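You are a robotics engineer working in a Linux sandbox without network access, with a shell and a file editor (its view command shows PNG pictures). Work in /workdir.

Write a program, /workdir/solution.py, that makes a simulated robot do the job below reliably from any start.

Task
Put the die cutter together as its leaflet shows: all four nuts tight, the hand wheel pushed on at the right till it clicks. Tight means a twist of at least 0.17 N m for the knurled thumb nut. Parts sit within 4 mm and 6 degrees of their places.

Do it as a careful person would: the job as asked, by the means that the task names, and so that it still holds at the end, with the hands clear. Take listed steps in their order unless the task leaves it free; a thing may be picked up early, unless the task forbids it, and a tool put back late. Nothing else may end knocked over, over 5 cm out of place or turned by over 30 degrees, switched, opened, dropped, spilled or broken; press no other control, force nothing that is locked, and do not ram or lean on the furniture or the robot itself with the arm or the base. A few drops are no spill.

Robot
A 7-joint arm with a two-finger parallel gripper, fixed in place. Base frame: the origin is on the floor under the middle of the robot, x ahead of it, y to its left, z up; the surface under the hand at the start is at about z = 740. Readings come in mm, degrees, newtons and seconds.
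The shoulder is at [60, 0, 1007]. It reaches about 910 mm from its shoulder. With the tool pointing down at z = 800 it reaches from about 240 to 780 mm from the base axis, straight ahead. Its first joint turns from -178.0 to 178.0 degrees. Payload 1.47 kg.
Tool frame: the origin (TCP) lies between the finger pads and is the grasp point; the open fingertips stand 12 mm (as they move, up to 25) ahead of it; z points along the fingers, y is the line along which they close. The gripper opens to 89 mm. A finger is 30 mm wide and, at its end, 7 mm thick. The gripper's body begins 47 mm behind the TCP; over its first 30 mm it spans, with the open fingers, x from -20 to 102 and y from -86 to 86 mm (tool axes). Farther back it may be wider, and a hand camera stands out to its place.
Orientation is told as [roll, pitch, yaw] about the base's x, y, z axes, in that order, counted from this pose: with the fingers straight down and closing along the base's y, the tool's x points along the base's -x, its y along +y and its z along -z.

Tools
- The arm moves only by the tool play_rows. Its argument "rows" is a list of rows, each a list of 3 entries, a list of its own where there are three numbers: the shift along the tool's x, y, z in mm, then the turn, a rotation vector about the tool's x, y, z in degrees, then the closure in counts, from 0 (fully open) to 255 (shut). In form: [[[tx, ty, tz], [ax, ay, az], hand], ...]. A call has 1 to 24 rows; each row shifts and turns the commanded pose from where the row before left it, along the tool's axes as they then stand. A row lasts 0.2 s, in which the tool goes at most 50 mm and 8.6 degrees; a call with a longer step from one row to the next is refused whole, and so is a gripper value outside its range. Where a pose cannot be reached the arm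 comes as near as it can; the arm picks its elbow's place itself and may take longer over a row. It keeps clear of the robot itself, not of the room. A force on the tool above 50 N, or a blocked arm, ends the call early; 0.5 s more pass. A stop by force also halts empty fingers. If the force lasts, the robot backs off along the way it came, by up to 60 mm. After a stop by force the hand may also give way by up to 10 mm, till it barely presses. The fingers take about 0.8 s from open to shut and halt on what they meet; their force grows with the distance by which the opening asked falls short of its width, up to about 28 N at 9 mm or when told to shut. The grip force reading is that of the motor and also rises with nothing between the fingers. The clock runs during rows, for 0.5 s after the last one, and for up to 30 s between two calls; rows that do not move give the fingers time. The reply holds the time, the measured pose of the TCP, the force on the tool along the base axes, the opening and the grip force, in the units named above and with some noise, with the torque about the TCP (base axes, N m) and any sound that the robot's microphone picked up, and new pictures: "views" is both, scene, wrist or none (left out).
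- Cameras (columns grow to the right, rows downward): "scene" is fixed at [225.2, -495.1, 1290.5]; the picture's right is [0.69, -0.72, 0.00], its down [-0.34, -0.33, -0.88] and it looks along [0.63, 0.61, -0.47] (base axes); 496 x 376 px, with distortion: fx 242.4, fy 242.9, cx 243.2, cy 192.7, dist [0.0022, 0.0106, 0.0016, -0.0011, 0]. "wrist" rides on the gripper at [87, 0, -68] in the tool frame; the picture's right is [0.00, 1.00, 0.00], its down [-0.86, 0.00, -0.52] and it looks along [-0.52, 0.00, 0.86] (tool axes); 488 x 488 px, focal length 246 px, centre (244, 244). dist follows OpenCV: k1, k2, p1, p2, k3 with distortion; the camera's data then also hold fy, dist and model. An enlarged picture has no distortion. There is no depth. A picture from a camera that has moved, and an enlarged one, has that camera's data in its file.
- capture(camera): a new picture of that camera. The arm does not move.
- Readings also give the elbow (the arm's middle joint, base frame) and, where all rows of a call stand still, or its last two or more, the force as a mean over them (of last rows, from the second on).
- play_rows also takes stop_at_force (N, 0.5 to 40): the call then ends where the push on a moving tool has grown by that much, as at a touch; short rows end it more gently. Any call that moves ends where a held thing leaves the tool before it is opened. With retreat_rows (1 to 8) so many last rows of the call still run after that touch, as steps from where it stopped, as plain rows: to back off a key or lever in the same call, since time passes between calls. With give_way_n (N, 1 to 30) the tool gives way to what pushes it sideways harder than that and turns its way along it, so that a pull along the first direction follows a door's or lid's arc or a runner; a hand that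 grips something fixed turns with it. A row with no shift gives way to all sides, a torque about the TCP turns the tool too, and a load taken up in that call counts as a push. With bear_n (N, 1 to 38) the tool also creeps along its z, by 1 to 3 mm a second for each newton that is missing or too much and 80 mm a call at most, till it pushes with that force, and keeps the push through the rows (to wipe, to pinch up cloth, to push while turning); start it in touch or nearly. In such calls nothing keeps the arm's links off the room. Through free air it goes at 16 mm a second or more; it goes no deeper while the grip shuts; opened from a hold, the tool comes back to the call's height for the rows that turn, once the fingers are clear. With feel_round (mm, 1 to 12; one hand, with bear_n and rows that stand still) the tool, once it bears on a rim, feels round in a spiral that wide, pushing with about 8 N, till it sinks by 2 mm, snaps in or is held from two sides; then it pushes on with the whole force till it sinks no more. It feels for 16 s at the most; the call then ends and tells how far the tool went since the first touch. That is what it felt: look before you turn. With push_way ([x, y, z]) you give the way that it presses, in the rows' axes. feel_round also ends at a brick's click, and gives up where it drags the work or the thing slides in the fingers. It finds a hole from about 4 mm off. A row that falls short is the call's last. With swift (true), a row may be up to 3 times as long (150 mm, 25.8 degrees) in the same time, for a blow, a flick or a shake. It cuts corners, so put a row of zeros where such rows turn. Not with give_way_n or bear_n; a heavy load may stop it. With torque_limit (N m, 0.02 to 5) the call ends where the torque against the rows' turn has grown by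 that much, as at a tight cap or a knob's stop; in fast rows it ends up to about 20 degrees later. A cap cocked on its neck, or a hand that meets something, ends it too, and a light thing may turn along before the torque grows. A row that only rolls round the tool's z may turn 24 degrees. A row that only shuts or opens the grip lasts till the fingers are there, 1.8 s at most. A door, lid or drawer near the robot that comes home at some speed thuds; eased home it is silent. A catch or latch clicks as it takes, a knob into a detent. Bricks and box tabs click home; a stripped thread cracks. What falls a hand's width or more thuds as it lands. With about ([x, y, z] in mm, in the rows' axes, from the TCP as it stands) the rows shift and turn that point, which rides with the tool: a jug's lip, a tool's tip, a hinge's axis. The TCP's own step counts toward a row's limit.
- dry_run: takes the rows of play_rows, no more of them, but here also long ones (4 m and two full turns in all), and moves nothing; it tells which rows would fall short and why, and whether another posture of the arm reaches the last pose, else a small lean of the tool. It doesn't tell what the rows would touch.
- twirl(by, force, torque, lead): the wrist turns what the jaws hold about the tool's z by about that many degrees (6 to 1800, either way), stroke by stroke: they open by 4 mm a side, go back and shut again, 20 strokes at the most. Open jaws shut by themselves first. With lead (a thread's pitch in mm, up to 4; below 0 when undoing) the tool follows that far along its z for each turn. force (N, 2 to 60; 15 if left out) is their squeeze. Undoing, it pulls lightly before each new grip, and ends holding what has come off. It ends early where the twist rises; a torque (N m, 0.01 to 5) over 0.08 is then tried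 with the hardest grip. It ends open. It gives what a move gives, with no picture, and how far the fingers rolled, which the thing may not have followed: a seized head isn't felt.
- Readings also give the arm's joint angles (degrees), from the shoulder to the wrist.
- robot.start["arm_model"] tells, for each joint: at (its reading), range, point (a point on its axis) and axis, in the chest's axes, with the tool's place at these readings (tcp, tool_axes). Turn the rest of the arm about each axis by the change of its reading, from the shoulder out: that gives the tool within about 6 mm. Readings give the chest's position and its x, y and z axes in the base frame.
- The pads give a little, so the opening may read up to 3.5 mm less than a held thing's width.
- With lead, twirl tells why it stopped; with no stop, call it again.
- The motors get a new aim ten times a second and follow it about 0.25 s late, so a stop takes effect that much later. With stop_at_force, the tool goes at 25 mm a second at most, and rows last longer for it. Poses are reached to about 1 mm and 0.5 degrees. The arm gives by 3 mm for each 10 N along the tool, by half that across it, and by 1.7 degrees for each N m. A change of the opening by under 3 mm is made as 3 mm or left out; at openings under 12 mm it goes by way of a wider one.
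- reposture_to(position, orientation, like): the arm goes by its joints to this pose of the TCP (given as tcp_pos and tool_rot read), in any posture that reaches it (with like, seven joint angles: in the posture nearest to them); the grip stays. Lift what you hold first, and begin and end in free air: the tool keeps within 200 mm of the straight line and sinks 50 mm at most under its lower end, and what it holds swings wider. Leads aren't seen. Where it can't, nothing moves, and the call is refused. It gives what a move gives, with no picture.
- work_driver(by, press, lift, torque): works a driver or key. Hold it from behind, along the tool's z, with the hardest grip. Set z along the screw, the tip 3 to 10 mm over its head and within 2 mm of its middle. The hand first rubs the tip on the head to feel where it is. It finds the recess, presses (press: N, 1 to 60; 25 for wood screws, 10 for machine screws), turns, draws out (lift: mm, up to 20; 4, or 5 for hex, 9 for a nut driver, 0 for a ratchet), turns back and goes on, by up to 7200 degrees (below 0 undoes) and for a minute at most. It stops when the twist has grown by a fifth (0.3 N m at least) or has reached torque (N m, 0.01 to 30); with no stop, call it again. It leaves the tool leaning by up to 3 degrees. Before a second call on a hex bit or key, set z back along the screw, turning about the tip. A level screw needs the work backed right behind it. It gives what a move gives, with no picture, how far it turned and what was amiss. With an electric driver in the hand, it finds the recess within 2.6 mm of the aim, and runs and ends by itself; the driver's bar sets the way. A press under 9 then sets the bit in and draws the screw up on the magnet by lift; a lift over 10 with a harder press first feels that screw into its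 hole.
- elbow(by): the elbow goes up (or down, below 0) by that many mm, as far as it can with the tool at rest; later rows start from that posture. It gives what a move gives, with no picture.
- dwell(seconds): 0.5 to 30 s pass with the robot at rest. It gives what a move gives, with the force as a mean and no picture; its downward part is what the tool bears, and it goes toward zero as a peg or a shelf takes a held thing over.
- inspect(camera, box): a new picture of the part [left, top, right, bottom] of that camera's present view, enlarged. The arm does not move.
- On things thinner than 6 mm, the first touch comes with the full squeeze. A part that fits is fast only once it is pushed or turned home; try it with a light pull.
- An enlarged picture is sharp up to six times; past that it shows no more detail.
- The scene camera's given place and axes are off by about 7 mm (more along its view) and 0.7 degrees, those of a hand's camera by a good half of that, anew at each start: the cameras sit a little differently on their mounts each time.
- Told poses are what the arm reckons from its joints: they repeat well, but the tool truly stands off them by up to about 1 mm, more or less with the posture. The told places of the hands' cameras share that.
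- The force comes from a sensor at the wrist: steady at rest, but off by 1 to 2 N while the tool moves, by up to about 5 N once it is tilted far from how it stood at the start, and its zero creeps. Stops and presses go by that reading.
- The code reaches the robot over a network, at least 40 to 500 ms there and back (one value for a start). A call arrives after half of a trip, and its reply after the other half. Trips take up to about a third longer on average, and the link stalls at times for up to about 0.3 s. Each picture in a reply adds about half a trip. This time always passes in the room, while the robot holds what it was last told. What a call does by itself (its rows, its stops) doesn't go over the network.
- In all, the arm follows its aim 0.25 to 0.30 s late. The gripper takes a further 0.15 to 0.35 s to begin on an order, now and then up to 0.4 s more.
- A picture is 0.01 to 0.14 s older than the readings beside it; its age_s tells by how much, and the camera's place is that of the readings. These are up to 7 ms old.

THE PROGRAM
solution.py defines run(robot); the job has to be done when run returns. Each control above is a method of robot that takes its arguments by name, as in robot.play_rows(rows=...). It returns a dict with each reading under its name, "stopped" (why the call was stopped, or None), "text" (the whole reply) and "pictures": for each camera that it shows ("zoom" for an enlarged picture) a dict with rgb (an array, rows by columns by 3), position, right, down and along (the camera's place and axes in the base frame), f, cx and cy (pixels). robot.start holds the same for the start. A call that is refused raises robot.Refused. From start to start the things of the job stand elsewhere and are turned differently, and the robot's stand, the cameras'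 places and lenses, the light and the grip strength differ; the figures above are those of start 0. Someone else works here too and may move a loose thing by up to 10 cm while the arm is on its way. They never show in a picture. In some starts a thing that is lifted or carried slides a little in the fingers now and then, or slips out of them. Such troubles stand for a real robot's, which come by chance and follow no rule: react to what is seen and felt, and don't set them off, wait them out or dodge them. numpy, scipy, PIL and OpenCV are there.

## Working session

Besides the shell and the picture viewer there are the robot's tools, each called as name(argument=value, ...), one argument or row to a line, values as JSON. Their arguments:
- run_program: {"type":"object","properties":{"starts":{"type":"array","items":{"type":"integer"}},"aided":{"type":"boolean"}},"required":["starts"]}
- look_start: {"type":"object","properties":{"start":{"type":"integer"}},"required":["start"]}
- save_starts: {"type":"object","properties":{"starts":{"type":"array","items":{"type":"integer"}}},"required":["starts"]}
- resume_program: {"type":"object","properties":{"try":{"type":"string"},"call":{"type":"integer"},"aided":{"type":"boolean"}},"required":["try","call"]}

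Start 0 reads:
t: 0.0
tcp_pos: [448.8, 114.7, 1034.2]
tool_rot: [-0.1, -0.1, 0.3]
wrist_force: [0.0, 0.0, 0.0]
wrist_torque: [0.0, 0.0, 0.0]
width: 88.8
grasp_force: 0.1
joint angles: [57.9, -18.3, -36.1, 120.6, -11.2, 74.5, -154.1]
elbow: [59.0, -60.1, 1299.0]
chest position: [-0.0, 0.0, 1006.9]
chest axes: [[1.0, 0.0004, 0.0], [-0.0004, 1.0, 0.0], [0.0, 0.0, 1.0]]
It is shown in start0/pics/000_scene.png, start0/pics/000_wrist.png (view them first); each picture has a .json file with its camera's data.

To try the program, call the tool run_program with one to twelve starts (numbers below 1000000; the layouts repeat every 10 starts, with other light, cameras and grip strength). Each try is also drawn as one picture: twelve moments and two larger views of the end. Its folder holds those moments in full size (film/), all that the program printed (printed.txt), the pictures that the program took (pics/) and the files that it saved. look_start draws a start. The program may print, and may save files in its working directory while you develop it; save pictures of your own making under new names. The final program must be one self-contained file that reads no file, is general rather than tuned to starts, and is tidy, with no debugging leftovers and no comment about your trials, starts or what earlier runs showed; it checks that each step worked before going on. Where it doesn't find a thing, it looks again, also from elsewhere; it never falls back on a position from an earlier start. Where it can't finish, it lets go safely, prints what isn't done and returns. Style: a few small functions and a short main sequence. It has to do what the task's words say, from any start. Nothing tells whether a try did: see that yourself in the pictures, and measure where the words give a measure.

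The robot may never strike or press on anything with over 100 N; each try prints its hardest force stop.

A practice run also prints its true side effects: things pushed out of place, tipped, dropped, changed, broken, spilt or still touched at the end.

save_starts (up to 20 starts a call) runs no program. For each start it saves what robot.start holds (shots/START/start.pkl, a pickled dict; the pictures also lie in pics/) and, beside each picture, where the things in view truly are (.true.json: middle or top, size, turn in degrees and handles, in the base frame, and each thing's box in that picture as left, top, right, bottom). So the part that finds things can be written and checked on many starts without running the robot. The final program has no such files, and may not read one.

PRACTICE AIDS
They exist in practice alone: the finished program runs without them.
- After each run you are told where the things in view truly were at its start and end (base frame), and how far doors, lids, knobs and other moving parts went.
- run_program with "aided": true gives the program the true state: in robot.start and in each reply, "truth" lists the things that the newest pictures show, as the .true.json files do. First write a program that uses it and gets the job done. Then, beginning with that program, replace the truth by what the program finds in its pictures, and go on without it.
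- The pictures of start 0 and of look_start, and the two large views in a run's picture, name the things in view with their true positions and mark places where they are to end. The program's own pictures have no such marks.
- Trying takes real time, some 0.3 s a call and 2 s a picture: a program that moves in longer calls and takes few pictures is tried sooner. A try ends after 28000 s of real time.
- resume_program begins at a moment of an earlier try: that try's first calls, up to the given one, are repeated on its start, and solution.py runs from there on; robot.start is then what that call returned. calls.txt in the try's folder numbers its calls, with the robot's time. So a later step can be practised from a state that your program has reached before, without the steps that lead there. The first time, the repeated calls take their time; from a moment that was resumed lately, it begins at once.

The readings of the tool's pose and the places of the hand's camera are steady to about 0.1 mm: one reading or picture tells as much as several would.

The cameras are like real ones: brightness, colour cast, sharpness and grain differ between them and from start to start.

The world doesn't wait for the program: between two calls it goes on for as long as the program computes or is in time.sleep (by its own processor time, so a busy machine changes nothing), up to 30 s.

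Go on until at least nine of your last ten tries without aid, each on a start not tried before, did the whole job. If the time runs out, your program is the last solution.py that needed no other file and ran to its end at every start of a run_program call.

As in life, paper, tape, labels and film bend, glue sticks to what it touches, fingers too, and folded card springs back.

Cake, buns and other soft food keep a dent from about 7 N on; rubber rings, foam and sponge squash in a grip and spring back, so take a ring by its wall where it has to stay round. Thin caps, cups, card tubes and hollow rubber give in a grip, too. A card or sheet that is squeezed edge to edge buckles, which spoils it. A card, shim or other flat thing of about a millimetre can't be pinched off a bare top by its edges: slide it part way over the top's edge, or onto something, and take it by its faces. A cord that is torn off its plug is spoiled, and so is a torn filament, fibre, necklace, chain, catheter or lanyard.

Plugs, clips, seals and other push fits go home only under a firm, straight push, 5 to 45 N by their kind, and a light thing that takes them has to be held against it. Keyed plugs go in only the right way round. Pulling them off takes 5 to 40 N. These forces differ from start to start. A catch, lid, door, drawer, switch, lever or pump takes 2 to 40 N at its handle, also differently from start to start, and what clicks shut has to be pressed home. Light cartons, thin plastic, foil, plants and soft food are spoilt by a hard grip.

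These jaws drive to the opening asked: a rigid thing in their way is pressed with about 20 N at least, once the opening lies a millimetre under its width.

```bash
cd /workdir; ls -laR . | head -50; cat start0/pics/*.json; nproc; free -g; python3 -c "import cv2, numpy, scipy; print(cv2.__version__, numpy.__version__, scipy.__version__)"; python3 --version; pip list 2>/dev/null
```

```text
.:
total 16
drwxr-xr-x  4 agent agent 4096 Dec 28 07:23 .
drwxr-xr-x 22 root  root  4096 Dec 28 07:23 ..
drwxr-xr-x  2 agent agent 4096 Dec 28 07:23 pics
drwxr-xr-x  3 agent agent 4096 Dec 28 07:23 start0

./pics:
total 8
drwxr-xr-x 2 agent agent 4096 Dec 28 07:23 .
drwxr-xr-x 4 agent agent 4096 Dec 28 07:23 ..

./start0:
total 12
drwxr-xr-x 3 agent agent 4096 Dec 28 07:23 .
drwxr-xr-x 4 agent agent 4096 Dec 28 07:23 ..
drwxr-xr-x 2 agent agent 4096 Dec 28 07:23 pics

./start0/pics:
total 672
drwxr-xr-x 2 agent agent   4096 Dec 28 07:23 .
drwxr-xr-x 3 agent agent   4096 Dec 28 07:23 ..
-rw-r--r-- 1 agent agent    272 Jan  1  1970 000_scene.json
-rw-r--r-- 1 agent agent 292467 Jan  1  1970 000_scene.png
-rw-r--r-- 1 agent agent    191 Jan  1  1970 000_wrist.json
-rw-r--r-- 1 agent agent 372765 Jan  1  1970 000_wrist.png
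{"position": [225.2, -495.1, 1290.5], "right": [0.6943, -0.7197, 0.0], "down": [-0.3418, -0.3297, -0.88], "along": [0.6334, 0.611, -0.4749], "f": 242.4, "cx": 243.2, "cy": 192.7, "fy": 242.9, "dist": [0.0022, 0.0106, 0.0016, -0.0011, 0], "model": "radial", "age_s": 0.038}{"position": [361.0, 113.9, 1101.3], "right": [-0.0056, 1.0, -0.0], "down": [0.8547, 0.0048, 0.5192], "along": [0.5192, 0.0029, -0.8547], "f": 245.8, "cx": 244.0, "cy": 244.0, "age_s": 0.036}2
               total        used        free      shared  buff/cache   available
Mem:               3           0           3           0           0           3
Swap:              0           0           0
4.12.0 2.3.5 1.16.1
Python 3.13.15
```

View /workdir/start0/pics/000_scene.png

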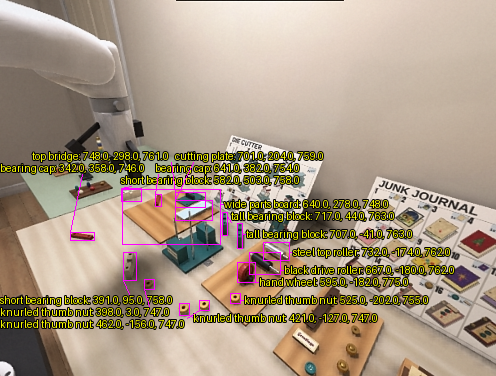

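View /workdir/start0/pics/000_wrist.png

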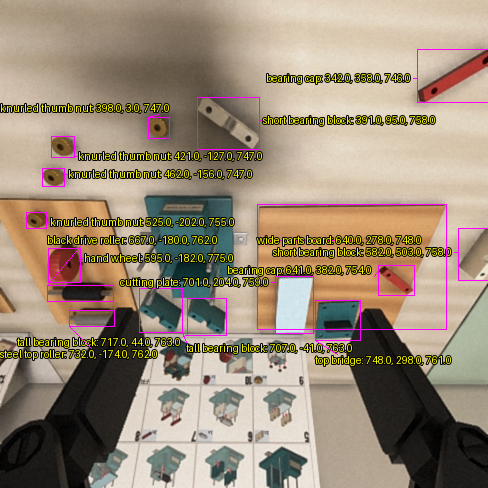

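save_starts(
  starts=[0,1,2,3,4,5,6,7,8,9,10,11,12,13,14,15,16,17,18,19],
)

```text
shots/0: start.pkl, pics/000_scene.true.json, pics/000_wrist.true.json
shots/1: start.pkl, pics/000_scene.true.json, pics/000_wrist.true.json
shots/2: start.pkl, pics/000_scene.true.json, pics/000_wrist.true.json
shots/3: start.pkl, pics/000_scene.true.json, pics/000_wrist.true.json
shots/4: start.pkl, pics/000_scene.true.json, pics/000_wrist.true.json
shots/5: start.pkl, pics/000_scene.true.json, pics/000_wrist.true.json
shots/6: start.pkl, pics/000_scene.true.json, pics/000_wrist.true.json
shots/7: start.pkl, pics/000_scene.true.json, pics/000_wrist.true.json
shots/8: start.pkl, pics/000_scene.true.json, pics/000_wrist.true.json
shots/9: start.pkl, pics/000_scene.true.json, pics/000_wrist.true.json
shots/10: start.pkl, pics/000_scene.true.json, pics/000_wrist.true.json
shots/11: start.pkl, pics/000_scene.true.json, pics/000_wrist.true.json
shots/12: start.pkl, pics/000_scene.true.json, pics/000_wrist.true.json
shots/13: start.pkl, pics/000_scene.true.json, pics/000_wrist.true.json
shots/14: start.pkl, pics/000_scene.true.json, pics/000_wrist.true.json
shots/15: start.pkl, pics/000_scene.true.json, pics/000_wrist.true.json
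shots/16: start.pkl, pics/000_scene.true.json, pics/000_wrist.true.json
shots/17: start.pkl, pics/000_scene.true.json, pics/000_wrist.true.json
shots/18: start.pkl, pics/000_scene.true.json, pics/000_wrist.true.json
shots/19: start.pkl, pics/000_scene.true.json, pics/000_wrist.true.json
```

look_start(
  start=1,
)

```text
t: 0.0
tcp_pos: [443.8, 51.8, 1106.3]
tool_rot: [0.0, 0.0, 0.1]
wrist_force: [0.0, 0.0, 0.0]
wrist_torque: [0.0, 0.0, 0.0]
width: 88.9
grasp_force: 0.1
joint angles: [84.1, -37.4, -52.8, 109.7, -29.0, 94.5, -144.7]
elbow: [85.9, -155.9, 1258.9]
chest position: [0.1, -0.0, 1007.1]
chest axes: [[1.0, 0.0004, 0.0], [-0.0004, 1.0, 0.0], [0.0, 0.0, 1.0]]
pictures: runs/002_start1/pics/000_scene.png, runs/002_start1/pics/000_wrist.png
```

```bash
cd /workdir; cat shots/0/pics/000_scene.true.json; echo; cat shots/0/pics/000_wrist.true.json; echo; ls shots/0/pics; python3 -c "
import pickle
d=pickle.load(open('shots/0/start.pkl','rb'))
for k,v in d.items():
    if k!='pictures': print(k,':',v)
for c,p in d['pictures'].items():
    print(c,{k:(v if k!='rgb' else v.shape) for k,v in p.items()})
"
```

```text
{"time_s": 0.0, "things": [{"name": "tall bearing block", "centre": [717.0, 44.0, 763.0], "size": [14.0, 76.0, 46.0], "yaw": 137.0, "tilt": 0, "foot_top_z": [740.0, 786.0], "box": [222, 212, 227, 235]}, {"name": "tall bearing block", "centre": [707.0, -41.0, 763.0], "size": [14.0, 76.0, 46.0], "yaw": -48.0, "tilt": 0, "foot_top_z": [740.0, 786.0], "box": [237, 223, 242, 248]}, {"name": "short bearing block", "centre": [582.0, 503.0, 758.0], "size": [14.0, 76.0, 37.0], "yaw": 83.0, "tilt": 0, "foot_top_z": [740.0, 777.0], "box": [121, 188, 141, 201]}, {"name": "short bearing block", "centre": [391.0, 95.0, 758.0], "size": [14.0, 76.0, 37.0], "yaw": -34.0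, "tilt": 0, "foot_top_z": [740.0, 777.0], "box": [123, 252, 136, 280]}, {"name": "bearing cap", "centre": [641.0, 382.0, 754.0], "size": [14.0, 76.0, 12.0], "yaw": 143.0, "tilt": 0, "foot_top_z": [748.0, 760.0], "box": [155, 194, 161, 206]}, {"name": "bearing cap", "centre": [342.0, 358.0, 746.0], "size": [14.0, 76.0, 12.0], "yaw": -148.0, "tilt": 0, "foot_top_z": [740.0, 752.0], "box": [70, 232, 94, 240]}, {"name": "cutting plate", "centre": [701.0, 204.0, 759.0], "size": [58.0, 140.0, 6.0], "yaw": -89.0, "tilt": 0, "foot_top_z": [756.0, 762.0], "box": [175, 200, 212, 220]}, {"name": "top bridge", "centre": [748.0, 298.0, 761.0], "size": [104.0, 76.0, 27.0], "yaw": -175.0, "tilt": 0, "foot_top_z": [748.0, 775.0], "box": [175, 192, 205, 207]}, {"name": "black drive roller", "centre": [667.0, -180.0, 762.0], "size": [28.0, 28.0, 113.0], "yaw": -1.0, "tilt": 90, "foot_top_z": [747.0, 777.0], "box": [249, 252, 280, 274]}, {"name": "steel top roller", "centre": [732.0, -174.0, 762.0], "size": [28.0, 28.0, 98.0], "yaw": -1.0, "tilt": 90, "foot_top_z": [747.0, 777.0], "box": [263, 242, 289, 260]}, {"name": "hand wheel", "centre": [595.0, -182.0, 775.0], "size": [54.0, 54.0, 32.0], "yaw": -73.0, "tilt": 86, "foot_top_z": [746.0, 804.0], "box": [237, 262, 255, 282]}, {"name": "knurled thumb nut", "centre": [398.0, 3.0, 747.0], "size": [23.0, 22.0, 14.0], "yaw": -134.0, "tilt": 0, "foot_top_z": [740.0, 754.0], "box": [144, 279, 154, 289]}, {"name": "knurled thumb nut", "centre": [421.0, -127.0, 747.0], "size": [23.0, 22.0, 14.0], "yaw": -94.0, "tilt": 0, "foot_top_z": [740.0, 754.0], "box": [179, 303, 189, 315]}, {"name": "knurled thumb nut", "centre": [525.0, -202.0, 755.0], "size": [23.0, 22.0, 14.0], "yaw": 89.0, "tilt": 0, "foot_top_z": [748.0, 762.0], "box": [230, 293, 240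, 303]}, {"name": "knurled thumb nut", "centre": [462.0, -156.0, 747.0], "size": [23.0, 22.0, 14.0], "yaw": -12.0, "tilt": 0, "foot_top_z": [740.0, 754.0], "box": [199, 300, 209, 310]}, {"name": "wide parts board", "centre": [640.0, 278.0, 748.0], "size": [280.0, 270.0, 16.0], "yaw": -89.0, "tilt": 0, "foot_top_z": [740.0, 756.0], "box": [122, 189, 220, 244]}]}
{"time_s": 0.0, "things": [{"name": "tall bearing block", "centre": [717.0, 44.0, 763.0], "size": [14.0, 76.0, 46.0], "yaw": 137.0, "tilt": 0, "foot_top_z": [740.0, 786.0], "box": [187, 298, 226, 335]}, {"name": "tall bearing block", "centre": [707.0, -41.0, 763.0], "size": [14.0, 76.0, 46.0], "yaw": -48.0, "tilt": 0, "foot_top_z": [740.0, 786.0], "box": [139, 288, 182, 332]}, {"name": "short bearing block", "centre": [582.0, 503.0, 758.0], "size": [14.0, 76.0, 37.0], "yaw": 83.0, "tilt": 0, "foot_top_z": [740.0, 777.0], "box": [458, 228, 488, 280]}, {"name": "short bearing block", "centre": [391.0, 95.0, 758.0], "size": [14.0, 76.0, 37.0], "yaw": -34.0, "tilt": 0, "foot_top_z": [740.0, 777.0], "box": [197, 97, 259, 149]}, {"name": "bearing cap", "centre": [641.0, 382.0, 754.0], "size": [14.0, 76.0, 12.0], "yaw": 143.0, "tilt": 0, "foot_top_z": [748.0, 760.0], "box": [378, 265, 414, 295]}, {"name": "bearing cap", "centre": [342.0, 358.0, 746.0], "size": [14.0, 76.0, 12.0], "yaw": -148.0, "tilt": 0, "foot_top_z": [740.0, 752.0], "box": [417, 49, 488, 102]}, {"name": "cutting plate", "centre": [701.0, 204.0, 759.0], "size": [58.0, 140.0, 6.0], "yaw": -89.0, "tilt": 0, "foot_top_z": [756.0, 762.0], "box": [275, 276, 313, 333]}, {"name": "top bridge", "centre": [748.0, 298.0, 761.0], "size": [104.0, 76.0, 27.0], "yaw": -175.0, "tilt": 0, "foot_top_z": [748.0, 775.0], "box": [315, 300, 360, 340]}, {"name": "black drive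 roller", "centre": [667.0, -180.0, 762.0], "size": [28.0, 28.0, 113.0], "yaw": -1.0, "tilt": 90, "foot_top_z": [747.0, 777.0], "box": [47, 285, 113, 301]}, {"name": "steel top roller", "centre": [732.0, -174.0, 762.0], "size": [28.0, 28.0, 98.0], "yaw": -1.0, "tilt": 90, "foot_top_z": [747.0, 777.0], "box": [69, 310, 114, 326]}, {"name": "hand wheel", "centre": [595.0, -182.0, 775.0], "size": [54.0, 54.0, 32.0], "yaw": -73.0, "tilt": 86, "foot_top_z": [746.0, 804.0], "box": [48, 248, 80, 282]}, {"name": "knurled thumb nut", "centre": [398.0, 3.0, 747.0], "size": [23.0, 22.0, 14.0], "yaw": -134.0, "tilt": 0, "foot_top_z": [740.0, 754.0], "box": [148, 117, 169, 138]}, {"name": "knurled thumb nut", "centre": [421.0, -127.0, 747.0], "size": [23.0, 22.0, 14.0], "yaw": -94.0, "tilt": 0, "foot_top_z": [740.0, 754.0], "box": [51, 136, 74, 157]}, {"name": "knurled thumb nut", "centre": [525.0, -202.0, 755.0], "size": [23.0, 22.0, 14.0], "yaw": 89.0, "tilt": 0, "foot_top_z": [748.0, 762.0], "box": [26, 212, 46, 228]}, {"name": "knurled thumb nut", "centre": [462.0, -156.0, 747.0], "size": [23.0, 22.0, 14.0], "yaw": -12.0, "tilt": 0, "foot_top_z": [740.0, 754.0], "box": [42, 168, 64, 186]}, {"name": "wide parts board", "centre": [640.0, 278.0, 748.0], "size": [280.0, 270.0, 16.0], "yaw": -89.0, "tilt": 0, "foot_top_z": [740.0, 756.0], "box": [257, 204, 446, 329]}]}
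000_scene.json
000_scene.png
000_scene.true.json
000_wrist.json
000_wrist.png
000_wrist.true.json
stopped : None
text : t: 0.0
tcp_pos: [448.8, 114.7, 1034.2]
tool_rot: [-0.1, -0.1, 0.3]
wrist_force: [0.0, 0.0, 0.0]
wrist_torque: [0.0, 0.0, 0.0]
width: 88.8
grasp_force: 0.1
joint angles: [57.9, -18.3, -36.1, 120.6, -11.2, 74.5, -154.1]
elbow: [59.0, -60.1, 1299.0]
chest position: [-0.0, 0.0, 1006.9]
chest axes: [[1.0, 0.0004, 0.0], [-0.0004, 1.0, 0.0], [0.0, 0.0, 1.0]]
t : 0.0
tcp_pos : [448.8, 114.7, 1034.2]
tool_rot : [-0.1, -0.1, 0.3]
wrist_force : [0.0, 0.0, 0.0]
wrist_torque : [0.0, 0.0, 0.0]
width : 88.8
grasp_force : 0.1
joint angles : [57.9, -18.3, -36.1, 120.6, -11.2, 74.5, -154.1]
elbow : [59.0, -60.1, 1299.0]
chest position : [-0.0, 0.0, 1006.9]
chest axes : [[1.0, 0.0004, 0.0], [-0.0004, 1.0, 0.0], [0.0, 0.0, 1.0]]
arm_model : {'at': [57.9, -18.26, -36.1, 120.64, -11.15, 74.48, -154.1], 'range': [[-175.0, 175.0], [-116.0, 118.0], [-175.0, 175.0], [-3.0, 181.0], [-175.0, 175.0], [-95.0, 178.0], [-175.0, 175.0]], 'point': [[60.0, 0.0, 0.0], [60.0, 0.0, 0.0], [11.2, -77.8, 278.2], [58.8, -60.1, 291.5], [379.8, 81.2, 273.7], [379.8, 81.2, 273.7], [448.2, 114.6, 176.9]], 'axis': [[0.0, 0.0, 1.0], [-0.8472, 0.5313, 0.0], [-0.1665, -0.2654, 0.9496], [-0.3872, 0.9033, 0.1846], [0.8651, 0.4252, -0.2661], [-0.4416, 0.8972, -0.0019], [0.0022, -0.001, -1.0]], 'slides': [False, False, False, False, False, False, False], 'tcp': [448.6, 114.5, 27.1], 'tool_axes': [[-1.0, -0.0053, -0.0022], [-0.0053, 1.0, -0.001], [0.0022, -0.001, -1.0]]}
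scene {'position': array([ 225.2, -495.1, 1290.5]), 'right': array([ 0.6943, -0.7197,  0.    ]), 'down': array([-0.3418, -0.3297, -0.88  ]), 'along': array([ 0.6334,  0.611 , -0.4749]), 'f': 242.4, 'cx': 243.2, 'cy': 192.7, 'fy': 242.9, 'dist': array([ 0.0022,  0.0106,  0.0016, -0.0011,  0.    ]), 'model': 'radial', 'age_s': 0.038, 'rgb': (376, 496, 3)}
wrist {'position': array([ 361. ,  113.9, 1101.3]), 'right': array([-0.0056,  1.    , -0.    ]), 'down': array([0.8547, 0.0048, 0.5192]), 'along': array([ 0.5192,  0.0029, -0.8547]), 'f': 245.8, 'cx': 244.0, 'cy': 244.0, 'age_s': 0.036, 'rgb': (488, 488, 3)}
```

View /workdir/runs/002_start1/pics/000_scene.png

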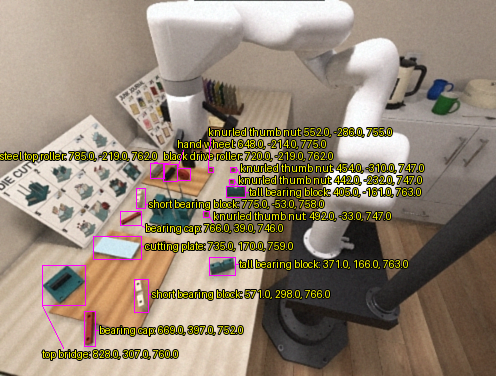

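View /workdir/runs/002_start1/pics/000_wrist.png

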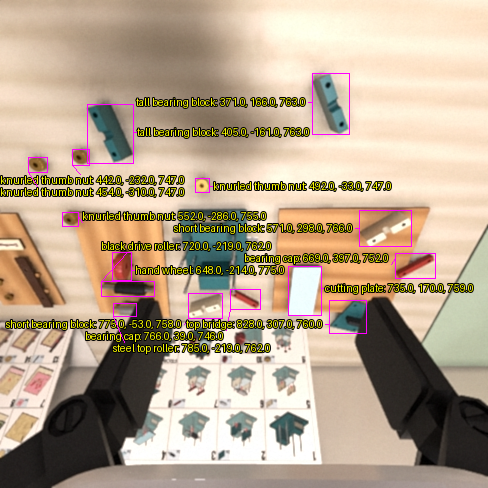

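```bash
cd /workdir; mkdir -p tmp; python3 -c "
import pickle, cv2, numpy as np, json
W=[];S=[]
for s in range(20):
    d=pickle.load(open(f'shots/{s}/start.pkl','rb'))
    W.append(d['pictures']['wrist']['rgb']);S.append(d['pictures']['scene']['rgb'])
    print(s,d['tcp_pos'],d['tool_rot'],d['pictures']['scene']['position'],d['pictures']['scene']['f'],d['pictures']['wrist']['f'],W[-1].shape,S[-1].shape,d['chest position'],d['chest axes'][0], d['joint angles'])
from PIL import Image
Image.fromarray(np.vstack([np.hstack(W[i*3:i*3+3]) for i in range(2)])).save('tmp/w0.png')
Image.fromarray(np.vstack([np.hstack(W[6+i*3:6+i*3+3]) for i in range(2)])).save('tmp/w1.png')
Image.fromarray(np.vstack([np.hstack(S[i*3:i*3+3]) for i in range(4)])).save('tmp/s0.png')
for s in range(12):
    T={}
    for c in ('scene','wrist'):
        for t in json.load(open(f'shots/{s}/pics/000_{c}.true.json'))['things']:
            T[(t['name'],tuple(t['centre']))]=t
    print('---',s,len(T))
    for k in sorted(T): t=T[k];print('  ',t['name'],t['centre'],t['size'],t['yaw'],t['tilt'],t['foot_top_z'])
"
```

```text
0 [448.8, 114.7, 1034.2] [-0.1, -0.1, 0.3] [ 225.2 -495.1 1290.5] 242.4 245.8 (488, 488, 3) (376, 496, 3) [-0.0, 0.0, 1006.9] [1.0, 0.0004, 0.0] [57.9, -18.3, -36.1, 120.6, -11.2, 74.5, -154.1]
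1 [443.8, 51.8, 1106.3] [0.0, 0.0, 0.1] [ 221.1  494.5 1448.6] 234.6 245.8 (488, 488, 3) (376, 496, 3) [0.1, -0.0, 1007.1] [1.0, 0.0004, 0.0] [84.1, -37.4, -52.8, 109.7, -29.0, 94.5, -144.7]
2 [403.9, -226.3, 1071.1] [0.0, 0.0, 0.0] [ 398.5  496.1 1447.4] 183.0 245.8 (488, 488, 3) (376, 496, 3) [0.0, -0.1, 1006.9] [1.0, 0.0, 0.0] [-40.2, -13.1, 6.1, 113.6, 1.4, 79.5, 145.4]
3 [390.3, -37.0, 1108.6] [0.0, 0.0, 0.0] [ 403.9  496.7 1448. ] 200.8 245.8 (488, 488, 3) (376, 496, 3) [-0.0, 0.0, 1006.9] [1.0, 0.0004, 0.0] [67.9, -49.0, -43.9, 117.2, -32.1, 100.5, -151.0]
4 [421.6, 68.4, 1082.7] [0.0, 0.0, 0.0] [ 402.2  644.8 1448.5] 261.0 245.8 (488, 488, 3) (376, 496, 3) [-0.2, -0.1, 1007.0] [1.0, 0.0004, 0.0] [84.2, -42.1, -50.0, 117.0, -31.0, 92.7, -138.9]
5 [418.5, -331.2, 1065.7] [0.0, 0.1, -0.3] [ 222.4  493.7 1289.7] 191.2 245.8 (488, 488, 3) (376, 496, 3) [-0.0, 0.1, 1007.0] [1.0, 0.0004, 0.0] [-70.4, 2.0, 28.2, 98.7, -1.0, 79.6, 138.3]
6 [393.5, 32.4, 1110.3] [0.0, 0.0, 0.0] [ 223.8  497.4 1447.7] 220.7 245.8 (488, 488, 3) (376, 496, 3) [-0.1, 0.0, 1006.9] [1.0, 0.0004, 0.0] [79.3, -47.8, -44.0, 116.5, -31.6, 100.2, -139.9]
7 [412.1, 339.5, 1037.6] [0.0, 0.0, 0.0] [  56.3 -645.6 1291.7] 259.6 245.8 (488, 488, 3) (376, 496, 3) [-0.1, -0.1, 1007.1] [1.0, 0.0, 0.0] [42.3, 1.9, 1.7, 103.0, 0.0, 75.0, -136.0]
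8 [387.7, -56.3, 1059.5] [0.0, 0.1, 0.0] [ 222.3  645.1 1448.4] 256.6 245.8 (488, 488, 3) (376, 496, 3) [0.0, -0.2, 1006.9] [1.0, 0.0004, 0.0] [64.0, -52.6, -46.8, 125.7, -35.5, 95.1, -152.5]
9 [486.1, -103.6, 1052.4] [0.0, 0.0, 0.1] [ 404.   646.5 1448.2] 194.2 245.8 (488, 488, 3) (376, 496, 3) [-0.1, 0.1, 1006.9] [1.0, 0.0004, 0.0] [-54.6, -10.2, 37.5, 111.4, 6.3, 76.8, 160.9]
10 [360.0, -171.1, 1136.5] [0.1, 0.0, 0.0] [ 400.  -642.8 1290.6] 263.6 245.8 (488, 488, 3) (376, 496, 3) [-0.1, 0.2, 1006.8] [1.0, 0.0004, 0.0] [-36.5, -24.0, 5.0, 112.2, 2.1, 91.7, 148.1]
11 [391.3, 21.5, 1112.9] [-0.2, -0.2, 0.0] [ 221.9 -644.8 1448.3] 221.4 245.8 (488, 488, 3) (376, 496, 3) [0.2, 0.1, 1007.0] [1.0, 0.0, 0.0] [85.5, -54.1, -44.7, 115.7, -36.5, 105.3, -135.6]
12 [391.7, 53.1, 1055.9] [-0.1, 0.0, 0.0] [ 402.9  645.1 1448.5] 208.9 245.8 (488, 488, 3) (376, 496, 3) [-0.0, 0.0, 1007.1] [1.0, 0.0004, 0.0] [81.2, -50.8, -47.0, 126.0, -34.7, 93.2, -135.1]
13 [387.0, -61.4, 1130.2] [0.0, 0.0, 0.0] [  54.   645.1 1449.2] 222.9 245.8 (488, 488, 3) (376, 496, 3) [0.2, 0.0, 1007.1] [1.0, 0.0004, 0.0] [66.9, -48.9, -43.7, 112.7, -32.5, 104.5, -154.2]
14 [393.4, -243.9, 1098.0] [0.0, 0.0, 0.0] [ 400.1  494.5 1288.3] 168.1 245.8 (488, 488, 3) (376, 496, 3) [0.0, -0.1, 1007.0] [1.0, 0.0004, 0.0] [-39.7, -12.5, 3.1, 108.6, 0.7, 83.8, 143.1]
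15 [402.2, -229.1, 1049.7] [0.0, 0.0, 0.1] [ 398.9  494.9 1448.1] 226.1 245.8 (488, 488, 3) (376, 496, 3) [0.1, 0.2, 1007.0] [1.0, 0.0004, 0.0] [-40.8, -13.2, 6.2, 117.1, 1.5, 76.0, 144.8]
16 [404.7, 24.6, 1064.8] [0.0, -0.1, 0.0] [ 219.   645.7 1447.5] 202.2 245.8 (488, 488, 3) (376, 496, 3) [-0.0, 0.2, 1007.0] [1.0, 0.0004, 0.0] [78.2, -49.5, -48.2, 123.1, -34.7, 94.0, -140.6]
17 [362.3, -112.0, 1082.5] [-0.1, -0.2, 0.0] [ 399.2  494.2 1288.7] 200.3 245.8 (488, 488, 3) (376, 496, 3) [0.1, -0.0, 1007.1] [1.0, 0.0, 0.0] [-35.9, -31.2, 11.4, 126.1, 5.9, 84.5, 153.4]
18 [447.5, 67.8, 1048.3] [-0.1, 0.0, 0.0] [ 224.6  495.6 1289.3] 230.0 245.8 (488, 488, 3) (376, 496, 3) [-0.1, -0.1, 1006.8] [1.0, 0.0004, 0.0] [86.4, -39.3, -56.8, 118.6, -32.1, 86.3, -140.9]
19 [358.2, 158.0, 1138.2] [0.0, 0.0, 0.0] [ 403.6  496.9 1447.7] 223.2 245.8 (488, 488, 3) (376, 496, 3) [-0.1, -0.1, 1006.8] [1.0, 0.0004, 0.0] [66.0, -29.5, -26.4, 112.7, -12.7, 94.1, -138.3]
--- 0 16
   bearing cap [342.0, 358.0, 746.0] [14.0, 76.0, 12.0] -148.0 0 [740.0, 752.0]
   bearing cap [641.0, 382.0, 754.0] [14.0, 76.0, 12.0] 143.0 0 [748.0, 760.0]
   black drive roller [667.0, -180.0, 762.0] [28.0, 28.0, 113.0] -1.0 90 [747.0, 777.0]
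   cutting plate [701.0, 204.0, 759.0] [58.0, 140.0, 6.0] -89.0 0 [756.0, 762.0]
   hand wheel [595.0, -182.0, 775.0] [54.0, 54.0, 32.0] -73.0 86 [746.0, 804.0]
   knurled thumb nut [398.0, 3.0, 747.0] [23.0, 22.0, 14.0] -134.0 0 [740.0, 754.0]
   knurled thumb nut [421.0, -127.0, 747.0] [23.0, 22.0, 14.0] -94.0 0 [740.0, 754.0]
   knurled thumb nut [462.0, -156.0, 747.0] [23.0, 22.0, 14.0] -12.0 0 [740.0, 754.0]
   knurled thumb nut [525.0, -202.0, 755.0] [23.0, 22.0, 14.0] 89.0 0 [748.0, 762.0]
   short bearing block [391.0, 95.0, 758.0] [14.0, 76.0, 37.0] -34.0 0 [740.0, 777.0]
   short bearing block [582.0, 503.0, 758.0] [14.0, 76.0, 37.0] 83.0 0 [740.0, 777.0]
   steel top roller [732.0, -174.0, 762.0] [28.0, 28.0, 98.0] -1.0 90 [747.0, 777.0]
   tall bearing block [707.0, -41.0, 763.0] [14.0, 76.0, 46.0] -48.0 0 [740.0, 786.0]
   tall bearing block [717.0, 44.0, 763.0] [14.0, 76.0, 46.0] 137.0 0 [740.0, 786.0]
   top bridge [748.0, 298.0, 761.0] [104.0, 76.0, 27.0] -175.0 0 [748.0, 775.0]
   wide parts board [640.0, 278.0, 748.0] [280.0, 270.0, 16.0] -89.0 0 [740.0, 756.0]
--- 1 15
   bearing cap [669.0, 397.0, 752.0] [14.0, 76.0, 12.0] 30.0 10 [740.0, 764.0]
   bearing cap [766.0, 39.0, 746.0] [14.0, 76.0, 12.0] 144.0 0 [740.0, 752.0]
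   black drive roller [720.0, -219.0, 762.0] [28.0, 28.0, 113.0] -6.0 90 [747.0, 777.0]
   cutting plate [735.0, 170.0, 759.0] [58.0, 140.0, 6.0] -90.0 0 [756.0, 762.0]
   hand wheel [648.0, -214.0, 775.0] [54.0, 54.0, 32.0] -79.0 86 [746.0, 804.0]
   knurled thumb nut [442.0, -232.0, 747.0] [23.0, 22.0, 14.0] 128.0 0 [740.0, 754.0]
   knurled thumb nut [454.0, -310.0, 747.0] [23.0, 22.0, 14.0] -55.0 0 [740.0, 754.0]
   knurled thumb nut [492.0, -33.0, 747.0] [23.0, 22.0, 14.0] 43.0 0 [740.0, 754.0]
   knurled thumb nut [552.0, -286.0, 755.0] [23.0, 22.0, 14.0] 152.0 0 [748.0, 762.0]
   short bearing block [571.0, 298.0, 766.0] [14.0, 76.0, 37.0] 37.0 0 [748.0, 785.0]
   short bearing block [775.0, -53.0, 758.0] [14.0, 76.0, 37.0] -158.0 0 [740.0, 777.0]
   steel top roller [785.0, -219.0, 762.0] [28.0, 28.0, 98.0] -6.0 90 [747.0, 777.0]
   tall bearing block [371.0, 166.0, 763.0] [14.0, 76.0, 46.0] 120.0 0 [740.0, 786.0]
   tall bearing block [405.0, -161.0, 763.0] [14.0, 76.0, 46.0] -78.0 0 [740.0, 786.0]
   top bridge [828.0, 307.0, 760.0] [104.0, 76.0, 27.0] -21.0 6 [740.0, 779.0]
--- 2 16
   bearing cap [464.0, 119.0, 746.0] [14.0, 76.0, 12.0] -48.0 0 [740.0, 752.0]
   bearing cap [739.0, 94.0, 746.0] [14.0, 76.0, 12.0] -170.0 0 [740.0, 752.0]
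   black drive roller [709.0, -123.0, 762.0] [28.0, 28.0, 113.0] 0.0 90 [747.0, 777.0]
   cutting plate [729.0, 270.0, 759.0] [58.0, 140.0, 6.0] -90.0 0 [756.0, 762.0]
   hand wheel [637.0, -125.0, 775.0] [54.0, 54.0, 32.0] -72.0 86 [746.0, 804.0]
   knurled thumb nut [447.0, -200.0, 747.0] [23.0, 22.0, 14.0] -172.0 0 [740.0, 754.0]
   knurled thumb nut [483.0, -137.0, 747.0] [23.0, 22.0, 14.0] 165.0 0 [740.0, 754.0]
   knurled thumb nut [529.0, -250.0, 747.0] [23.0, 22.0, 14.0] -1.0 0 [740.0, 754.0]
   knurled thumb nut [545.0, -21.0, 747.0] [23.0, 22.0, 14.0] 147.0 0 [740.0, 754.0]
   short bearing block [613.0, 529.0, 758.0] [14.0, 76.0, 37.0] -94.0 0 [740.0, 777.0]
   short bearing block [630.0, 185.0, 751.0] [14.0, 76.0, 37.0] -90.0 100 [740.0, 763.0]
   snap button [568.0, -370.0, 752.0] [21.0, 21.0, 8.0] 90.0 0 [748.0, 756.0]
   steel top roller [774.0, -115.0, 762.0] [28.0, 28.0, 98.0] 0.0 90 [747.0, 777.0]
   tall bearing block [487.0, -2.0, 763.0] [14.0, 76.0, 46.0] 15.0 0 [740.0, 786.0]
   tall bearing block [650.0, -9.0, 753.0] [14.0, 76.0, 46.0] -84.0 73 [740.0, 767.0]
   top bridge [780.0, 379.0, 761.0] [104.0, 76.0, 27.0] -147.0 0 [748.0, 775.0]
--- 3 15
   bearing cap [661.0, 373.0, 754.0] [14.0, 76.0, 12.0] 106.0 0 [748.0, 760.0]
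   bearing cap [701.0, 188.0, 751.0] [14.0, 76.0, 12.0] -159.0 8 [740.0, 763.0]
   black drive roller [717.0, -168.0, 762.0] [28.0, 28.0, 113.0] -8.0 90 [747.0, 777.0]
   cutting plate [735.0, 270.0, 759.0] [58.0, 140.0, 6.0] -90.0 0 [756.0, 762.0]
   hand wheel [645.0, -160.0, 775.0] [54.0, 54.0, 32.0] -81.0 86 [746.0, 804.0]
   knurled thumb nut [413.0, -101.0, 747.0] [23.0, 22.0, 14.0] 106.0 0 [740.0, 754.0]
   knurled thumb nut [545.0, -240.0, 750.0] [23.0, 22.0, 14.0] 4.0 39 [735.0, 764.0]
   knurled thumb nut [566.0, -131.0, 755.0] [23.0, 22.0, 14.0] 137.0 0 [748.0, 762.0]
   knurled thumb nut [586.0, -87.0, 755.0] [23.0, 22.0, 14.0] 82.0 0 [748.0, 762.0]
   short bearing block [461.0, 481.0, 758.0] [14.0, 76.0, 37.0] 3.0 0 [740.0, 777.0]
   short bearing block [547.0, 364.0, 766.0] [14.0, 76.0, 37.0] 112.0 0 [748.0, 785.0]
   steel top roller [782.0, -170.0, 762.0] [28.0, 28.0, 98.0] -8.0 90 [747.0, 777.0]
   tall bearing block [436.0, -32.0, 763.0] [14.0, 76.0, 46.0] 100.0 0 [740.0, 786.0]
   tall bearing block [478.0, 161.0, 763.0] [14.0, 76.0, 46.0] 103.0 0 [740.0, 786.0]
   top bridge [815.0, 367.0, 761.0] [104.0, 76.0, 27.0] -14.0 7 [740.0, 782.0]
--- 4 16
   bearing cap [524.0, 182.0, 754.0] [14.0, 76.0, 12.0] 33.0 0 [748.0, 760.0]
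   bearing cap [674.0, 329.0, 754.0] [14.0, 76.0, 12.0] 9.0 0 [748.0, 760.0]
   black drive roller [674.0, -295.0, 762.0] [28.0, 28.0, 113.0] -2.0 90 [747.0, 777.0]
   cutting plate [701.0, 119.0, 759.0] [58.0, 140.0, 6.0] -89.0 0 [756.0, 762.0]
   hand wheel [602.0, -295.0, 775.0] [54.0, 54.0, 32.0] -74.0 86 [746.0, 804.0]
   knurled thumb nut [404.0, -227.0, 747.0] [23.0, 22.0, 14.0] -25.0 0 [740.0, 754.0]
   knurled thumb nut [460.0, -257.0, 747.0] [23.0, 22.0, 14.0] -146.0 0 [740.0, 754.0]
   knurled thumb nut [503.0, -178.0, 747.0] [23.0, 22.0, 14.0] 148.0 0 [740.0, 754.0]
   knurled thumb nut [506.0, -327.0, 755.0] [23.0, 22.0, 14.0] 59.0 0 [748.0, 762.0]
   short bearing block [517.0, 403.0, 758.0] [14.0, 76.0, 37.0] 32.0 0 [740.0, 777.0]
   short bearing block [746.0, -101.0, 758.0] [14.0, 76.0, 37.0] 9.0 0 [740.0, 777.0]
   steel top roller [739.0, -290.0, 762.0] [28.0, 28.0, 98.0] -2.0 90 [747.0, 777.0]
   tall bearing block [652.0, -148.0, 763.0] [14.0, 76.0, 46.0] -64.0 0 [740.0, 786.0]
   tall bearing block [664.0, 236.0, 771.0] [14.0, 76.0, 46.0] 43.0 0 [748.0, 794.0]
   top bridge [769.0, 294.0, 761.0] [104.0, 76.0, 27.0] 58.0 0 [748.0, 775.0]
   wide parts board [640.0, 193.0, 748.0] [280.0, 270.0, 16.0] -89.0 0 [740.0, 756.0]
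--- 5 16
   bearing cap [501.0, 367.0, 754.0] [14.0, 76.0, 12.0] 113.0 0 [748.0, 760.0]
   bearing cap [603.0, 328.0, 754.0] [14.0, 76.0, 12.0] -167.0 0 [748.0, 760.0]
   black drive roller [674.0, -243.0, 762.0] [28.0, 28.0, 113.0] 1.0 90 [747.0, 777.0]
   cutting plate [677.0, 168.0, 759.0] [58.0, 140.0, 6.0] -93.0 0 [756.0, 762.0]
   hand wheel [602.0, -247.0, 775.0] [54.0, 54.0, 32.0] -71.0 86 [746.0, 804.0]
   knurled thumb nut [314.0, -202.0, 747.0] [23.0, 22.0, 14.0] -5.0 0 [740.0, 754.0]
   knurled thumb nut [383.0, -224.0, 747.0] [23.0, 22.0, 14.0] 61.0 0 [740.0, 754.0]
   knurled thumb nut [516.0, -214.0, 755.0] [23.0, 22.0, 14.0] 5.0 0 [748.0, 762.0]
   knurled thumb nut [544.0, -287.0, 755.0] [23.0, 22.0, 14.0] 149.0 0 [748.0, 762.0]
   short bearing block [344.0, 120.0, 758.0] [14.0, 76.0, 37.0] 177.0 0 [740.0, 777.0]
   short bearing block [411.0, 58.0, 758.0] [14.0, 76.0, 37.0] -71.0 0 [740.0, 777.0]
   snap button [518.0, -470.0, 752.0] [21.0, 21.0, 8.0] 90.0 0 [748.0, 756.0]
   steel top roller [739.0, -234.0, 762.0] [28.0, 28.0, 98.0] 1.0 90 [747.0, 777.0]
   tall bearing block [560.0, 256.0, 771.0] [14.0, 76.0, 46.0] -97.0 0 [748.0, 794.0]
   tall bearing block [663.0, 80.0, 747.0] [14.0, 76.0, 46.0] -93.0 90 [740.0, 754.0]
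   top bridge [698.0, 280.0, 761.0] [104.0, 76.0, 27.0] 28.0 0 [748.0, 775.0]
--- 6 15
   bearing cap [459.0, 381.0, 746.0] [14.0, 76.0, 12.0] -107.0 0 [740.0, 752.0]
   bearing cap [464.0, 611.0, 746.0] [14.0, 76.0, 12.0] 136.0 0 [740.0, 752.0]
   black drive roller [677.0, -78.0, 762.0] [28.0, 28.0, 113.0] -2.0 90 [747.0, 777.0]
   cutting plate [700.0, 321.0, 759.0] [58.0, 140.0, 6.0] -89.0 0 [756.0, 762.0]
   hand wheel [605.0, -78.0, 775.0] [54.0, 54.0, 32.0] -74.0 86 [746.0, 804.0]
   knurled thumb nut [399.0, 71.0, 747.0] [23.0, 22.0, 14.0] -76.0 0 [740.0, 754.0]
   knurled thumb nut [407.0, -18.0, 747.0] [23.0, 22.0, 14.0] 20.0 0 [740.0, 754.0]
   knurled thumb nut [451.0, -166.0, 747.0] [23.0, 22.0, 14.0] -15.0 0 [740.0, 754.0]
   knurled thumb nut [563.0, -2.0, 755.0] [23.0, 22.0, 14.0] 105.0 0 [748.0, 762.0]
   short bearing block [369.0, 414.0, 758.0] [14.0, 76.0, 37.0] 50.0 0 [740.0, 777.0]
   short bearing block [382.0, 283.0, 758.0] [14.0, 76.0, 37.0] -93.0 0 [740.0, 777.0]
   steel top roller [742.0, -73.0, 762.0] [28.0, 28.0, 98.0] -2.0 90 [747.0, 777.0]
   tall bearing block [683.0, 73.0, 763.0] [14.0, 76.0, 46.0] 135.0 0 [740.0, 786.0]
   tall bearing block [693.0, 184.0, 763.0] [14.0, 76.0, 46.0] 53.0 0 [740.0, 786.0]
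   top bridge [679.0, 514.0, 761.0] [104.0, 76.0, 27.0] -77.0 0 [748.0, 775.0]
--- 7 16
   bearing cap [490.0, 140.0, 746.0] [14.0, 76.0, 12.0] 145.0 0 [740.0, 752.0]
   bearing cap [602.0, 362.0, 754.0] [14.0, 76.0, 12.0] -71.0 0 [748.0, 760.0]
   black drive roller [704.0, -268.0, 762.0] [28.0, 28.0, 113.0] 0.0 90 [747.0, 777.0]
   cream round bead [487.0, 631.0, 757.0] [22.0, 22.0, 19.0] -90.0 0 [748.0, 767.0]
   cutting plate [752.0, 178.0, 759.0] [58.0, 140.0, 6.0] -87.0 0 [756.0, 762.0]
   hand wheel [633.0, -270.0, 775.0] [54.0, 54.0, 32.0] -73.0 86 [746.0, 804.0]
   knurled thumb nut [363.0, -131.0, 747.0] [23.0, 22.0, 14.0] 128.0 0 [740.0, 754.0]
   knurled thumb nut [424.0, -166.0, 747.0] [23.0, 22.0, 14.0] 138.0 0 [740.0, 754.0]
   knurled thumb nut [495.0, -29.0, 747.0] [23.0, 22.0, 14.0] 94.0 0 [740.0, 754.0]
   knurled thumb nut [508.0, -287.0, 747.0] [23.0, 22.0, 14.0] -71.0 0 [740.0, 754.0]
   short bearing block [384.0, 304.0, 758.0] [14.0, 76.0, 37.0] -28.0 0 [740.0, 777.0]
   short bearing block [769.0, -12.0, 758.0] [14.0, 76.0, 37.0] -80.0 0 [740.0, 777.0]
   steel top roller [770.0, -261.0, 762.0] [28.0, 28.0, 98.0] 0.0 90 [747.0, 777.0]
   tall bearing block [409.0, 130.0, 763.0] [14.0, 76.0, 46.0] -56.0 0 [740.0, 786.0]
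   tall bearing block [493.0, -133.0, 763.0] [14.0, 76.0, 46.0] 56.0 0 [740.0, 786.0]
   top bridge [812.0, 324.0, 761.0] [104.0, 76.0, 27.0] -144.0 0 [748.0, 775.0]
--- 8 16
   bearing cap [604.0, 505.0, 746.0] [14.0, 76.0, 12.0] 67.0 0 [740.0, 752.0]
   bearing cap [726.0, 449.0, 754.0] [14.0, 76.0, 12.0] 143.0 0 [748.0, 760.0]
   black drive roller [659.0, -172.0, 762.0] [28.0, 28.0, 113.0] 0.0 90 [747.0, 777.0]
   cutting plate [695.0, 244.0, 759.0] [58.0, 140.0, 6.0] -88.0 0 [756.0, 762.0]
   hand wheel [587.0, -175.0, 775.0] [54.0, 54.0, 32.0] -72.0 86 [746.0, 804.0]
   knurled thumb nut [376.0, -104.0, 747.0] [23.0, 22.0, 14.0] -90.0 0 [740.0, 754.0]
   knurled thumb nut [441.0, -218.0, 747.0] [23.0, 22.0, 14.0] -148.0 0 [740.0, 754.0]
   knurled thumb nut [463.0, 21.0, 747.0] [23.0, 22.0, 14.0] 90.0 0 [740.0, 754.0]
   knurled thumb nut [502.0, -102.0, 755.0] [23.0, 22.0, 14.0] -82.0 0 [748.0, 762.0]
   narrow parts board [625.0, -175.0, 745.0] [170.0, 270.0, 11.0] -90.0 0 [740.0, 751.0]
   short bearing block [514.0, 353.0, 766.0] [14.0, 76.0, 37.0] -164.0 0 [748.0, 785.0]
   short bearing block [666.0, 106.0, 758.0] [14.0, 76.0, 37.0] 159.0 0 [740.0, 777.0]
   steel top roller [724.0, -165.0, 762.0] [28.0, 28.0, 98.0] 0.0 90 [747.0, 777.0]
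   tall bearing block [445.0, 262.0, 763.0] [14.0, 76.0, 46.0] -161.0 0 [740.0, 786.0]
   tall bearing block [745.0, 25.0, 763.0] [14.0, 76.0, 46.0] -10.0 0 [740.0, 786.0]
   top bridge [784.0, 347.0, 759.0] [104.0, 76.0, 27.0] -87.0 8 [740.0, 778.0]
--- 9 16
   bearing cap [651.0, 424.0, 754.0] [14.0, 76.0, 12.0] -172.0 0 [748.0, 760.0]
   bearing cap [749.0, 372.0, 754.0] [14.0, 76.0, 12.0] 138.0 0 [748.0, 760.0]
   black drive roller [673.0, -124.0, 762.0] [28.0, 28.0, 113.0] -1.0 90 [747.0, 777.0]
   cutting plate [684.0, 267.0, 759.0] [58.0, 140.0, 6.0] -90.0 0 [756.0, 762.0]
   hand wheel [601.0, -126.0, 775.0] [54.0, 54.0, 32.0] -73.0 86 [746.0, 804.0]
   knurled thumb nut [362.0, 4.0, 747.0] [23.0, 22.0, 14.0] 79.0 0 [740.0, 754.0]
   knurled thumb nut [448.0, -129.0, 747.0] [23.0, 22.0, 14.0] -24.0 0 [740.0, 754.0]
   knurled thumb nut [465.0, -83.0, 747.0] [23.0, 22.0, 14.0] 120.0 0 [740.0, 754.0]
   knurled thumb nut [532.0, -103.0, 755.0] [23.0, 22.0, 14.0] 89.0 0 [748.0, 762.0]
   narrow parts board [638.0, -126.0, 745.0] [170.0, 270.0, 11.0] -91.0 0 [740.0, 751.0]
   short bearing block [445.0, 179.0, 758.0] [14.0, 76.0, 37.0] 11.0 0 [740.0, 777.0]
   short bearing block [619.0, 182.0, 764.0] [14.0, 76.0, 37.0] -22.0 8 [740.0, 787.0]
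   steel top roller [738.0, -118.0, 762.0] [28.0, 28.0, 98.0] -1.0 90 [747.0, 777.0]
   tall bearing block [680.0, 23.0, 763.0] [14.0, 76.0, 46.0] 175.0 0 [740.0, 786.0]
   tall bearing block [706.0, 149.0, 763.0] [14.0, 76.0, 46.0] 83.0 0 [740.0, 786.0]
   top bridge [605.0, 548.0, 753.0] [104.0, 76.0, 27.0] -56.0 0 [740.0, 767.0]
--- 10 15
   bearing cap [342.0, 358.0, 746.0] [14.0, 76.0, 12.0] -148.0 0 [740.0, 752.0]
   bearing cap [641.0, 382.0, 754.0] [14.0, 76.0, 12.0] 143.0 0 [748.0, 760.0]
   black drive roller [667.0, -180.0, 762.0] [28.0, 28.0, 113.0] -1.0 90 [747.0, 777.0]
   cutting plate [701.0, 204.0, 759.0] [58.0, 140.0, 6.0] -89.0 0 [756.0, 762.0]
   hand wheel [595.0, -182.0, 775.0] [54.0, 54.0, 32.0] -73.0 86 [746.0, 804.0]
   knurled thumb nut [398.0, 3.0, 747.0] [23.0, 22.0, 14.0] -134.0 0 [740.0, 754.0]
   knurled thumb nut [421.0, -127.0, 747.0] [23.0, 22.0, 14.0] -94.0 0 [740.0, 754.0]
   knurled thumb nut [462.0, -156.0, 747.0] [23.0, 22.0, 14.0] -12.0 0 [740.0, 754.0]
   knurled thumb nut [525.0, -202.0, 755.0] [23.0, 22.0, 14.0] 89.0 0 [748.0, 762.0]
   short bearing block [391.0, 95.0, 758.0] [14.0, 76.0, 37.0] -34.0 0 [740.0, 777.0]
   short bearing block [582.0, 503.0, 758.0] [14.0, 76.0, 37.0] 83.0 0 [740.0, 777.0]
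   steel top roller [732.0, -174.0, 762.0] [28.0, 28.0, 98.0] -1.0 90 [747.0, 777.0]
   tall bearing block [707.0, -41.0, 763.0] [14.0, 76.0, 46.0] -48.0 0 [740.0, 786.0]
   tall bearing block [717.0, 44.0, 763.0] [14.0, 76.0, 46.0] 137.0 0 [740.0, 786.0]
   top bridge [748.0, 298.0, 761.0] [104.0, 76.0, 27.0] -175.0 0 [748.0, 775.0]
--- 11 15
   bearing cap [669.0, 397.0, 752.0] [14.0, 76.0, 12.0] 30.0 10 [740.0, 764.0]
   bearing cap [766.0, 38.0, 746.0] [14.0, 76.0, 12.0] 144.0 0 [740.0, 752.0]
   black drive roller [720.0, -220.0, 762.0] [28.0, 28.0, 113.0] -6.0 90 [747.0, 777.0]
   cutting plate [735.0, 170.0, 759.0] [58.0, 140.0, 6.0] -90.0 0 [756.0, 762.0]
   hand wheel [648.0, -214.0, 775.0] [54.0, 54.0, 32.0] -79.0 86 [746.0, 804.0]
   knurled thumb nut [442.0, -232.0, 747.0] [23.0, 22.0, 14.0] 128.0 0 [740.0, 754.0]
   knurled thumb nut [454.0, -310.0, 747.0] [23.0, 22.0, 14.0] -55.0 0 [740.0, 754.0]
   knurled thumb nut [492.0, -34.0, 747.0] [23.0, 22.0, 14.0] 43.0 0 [740.0, 754.0]
   knurled thumb nut [552.0, -286.0, 755.0] [23.0, 22.0, 14.0] 152.0 0 [748.0, 762.0]
   short bearing block [571.0, 298.0, 766.0] [14.0, 76.0, 37.0] 37.0 0 [748.0, 785.0]
   short bearing block [775.0, -54.0, 758.0] [14.0, 76.0, 37.0] -158.0 0 [740.0, 777.0]
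   steel top roller [785.0, -219.0, 762.0] [28.0, 28.0, 98.0] -6.0 90 [747.0, 777.0]
   tall bearing block [371.0, 166.0, 763.0] [14.0, 76.0, 46.0] 120.0 0 [740.0, 786.0]
   tall bearing block [405.0, -161.0, 763.0] [14.0, 76.0, 46.0] -78.0 0 [740.0, 786.0]
   top bridge [828.0, 307.0, 760.0] [104.0, 76.0, 27.0] -21.0 6 [740.0, 779.0]
```

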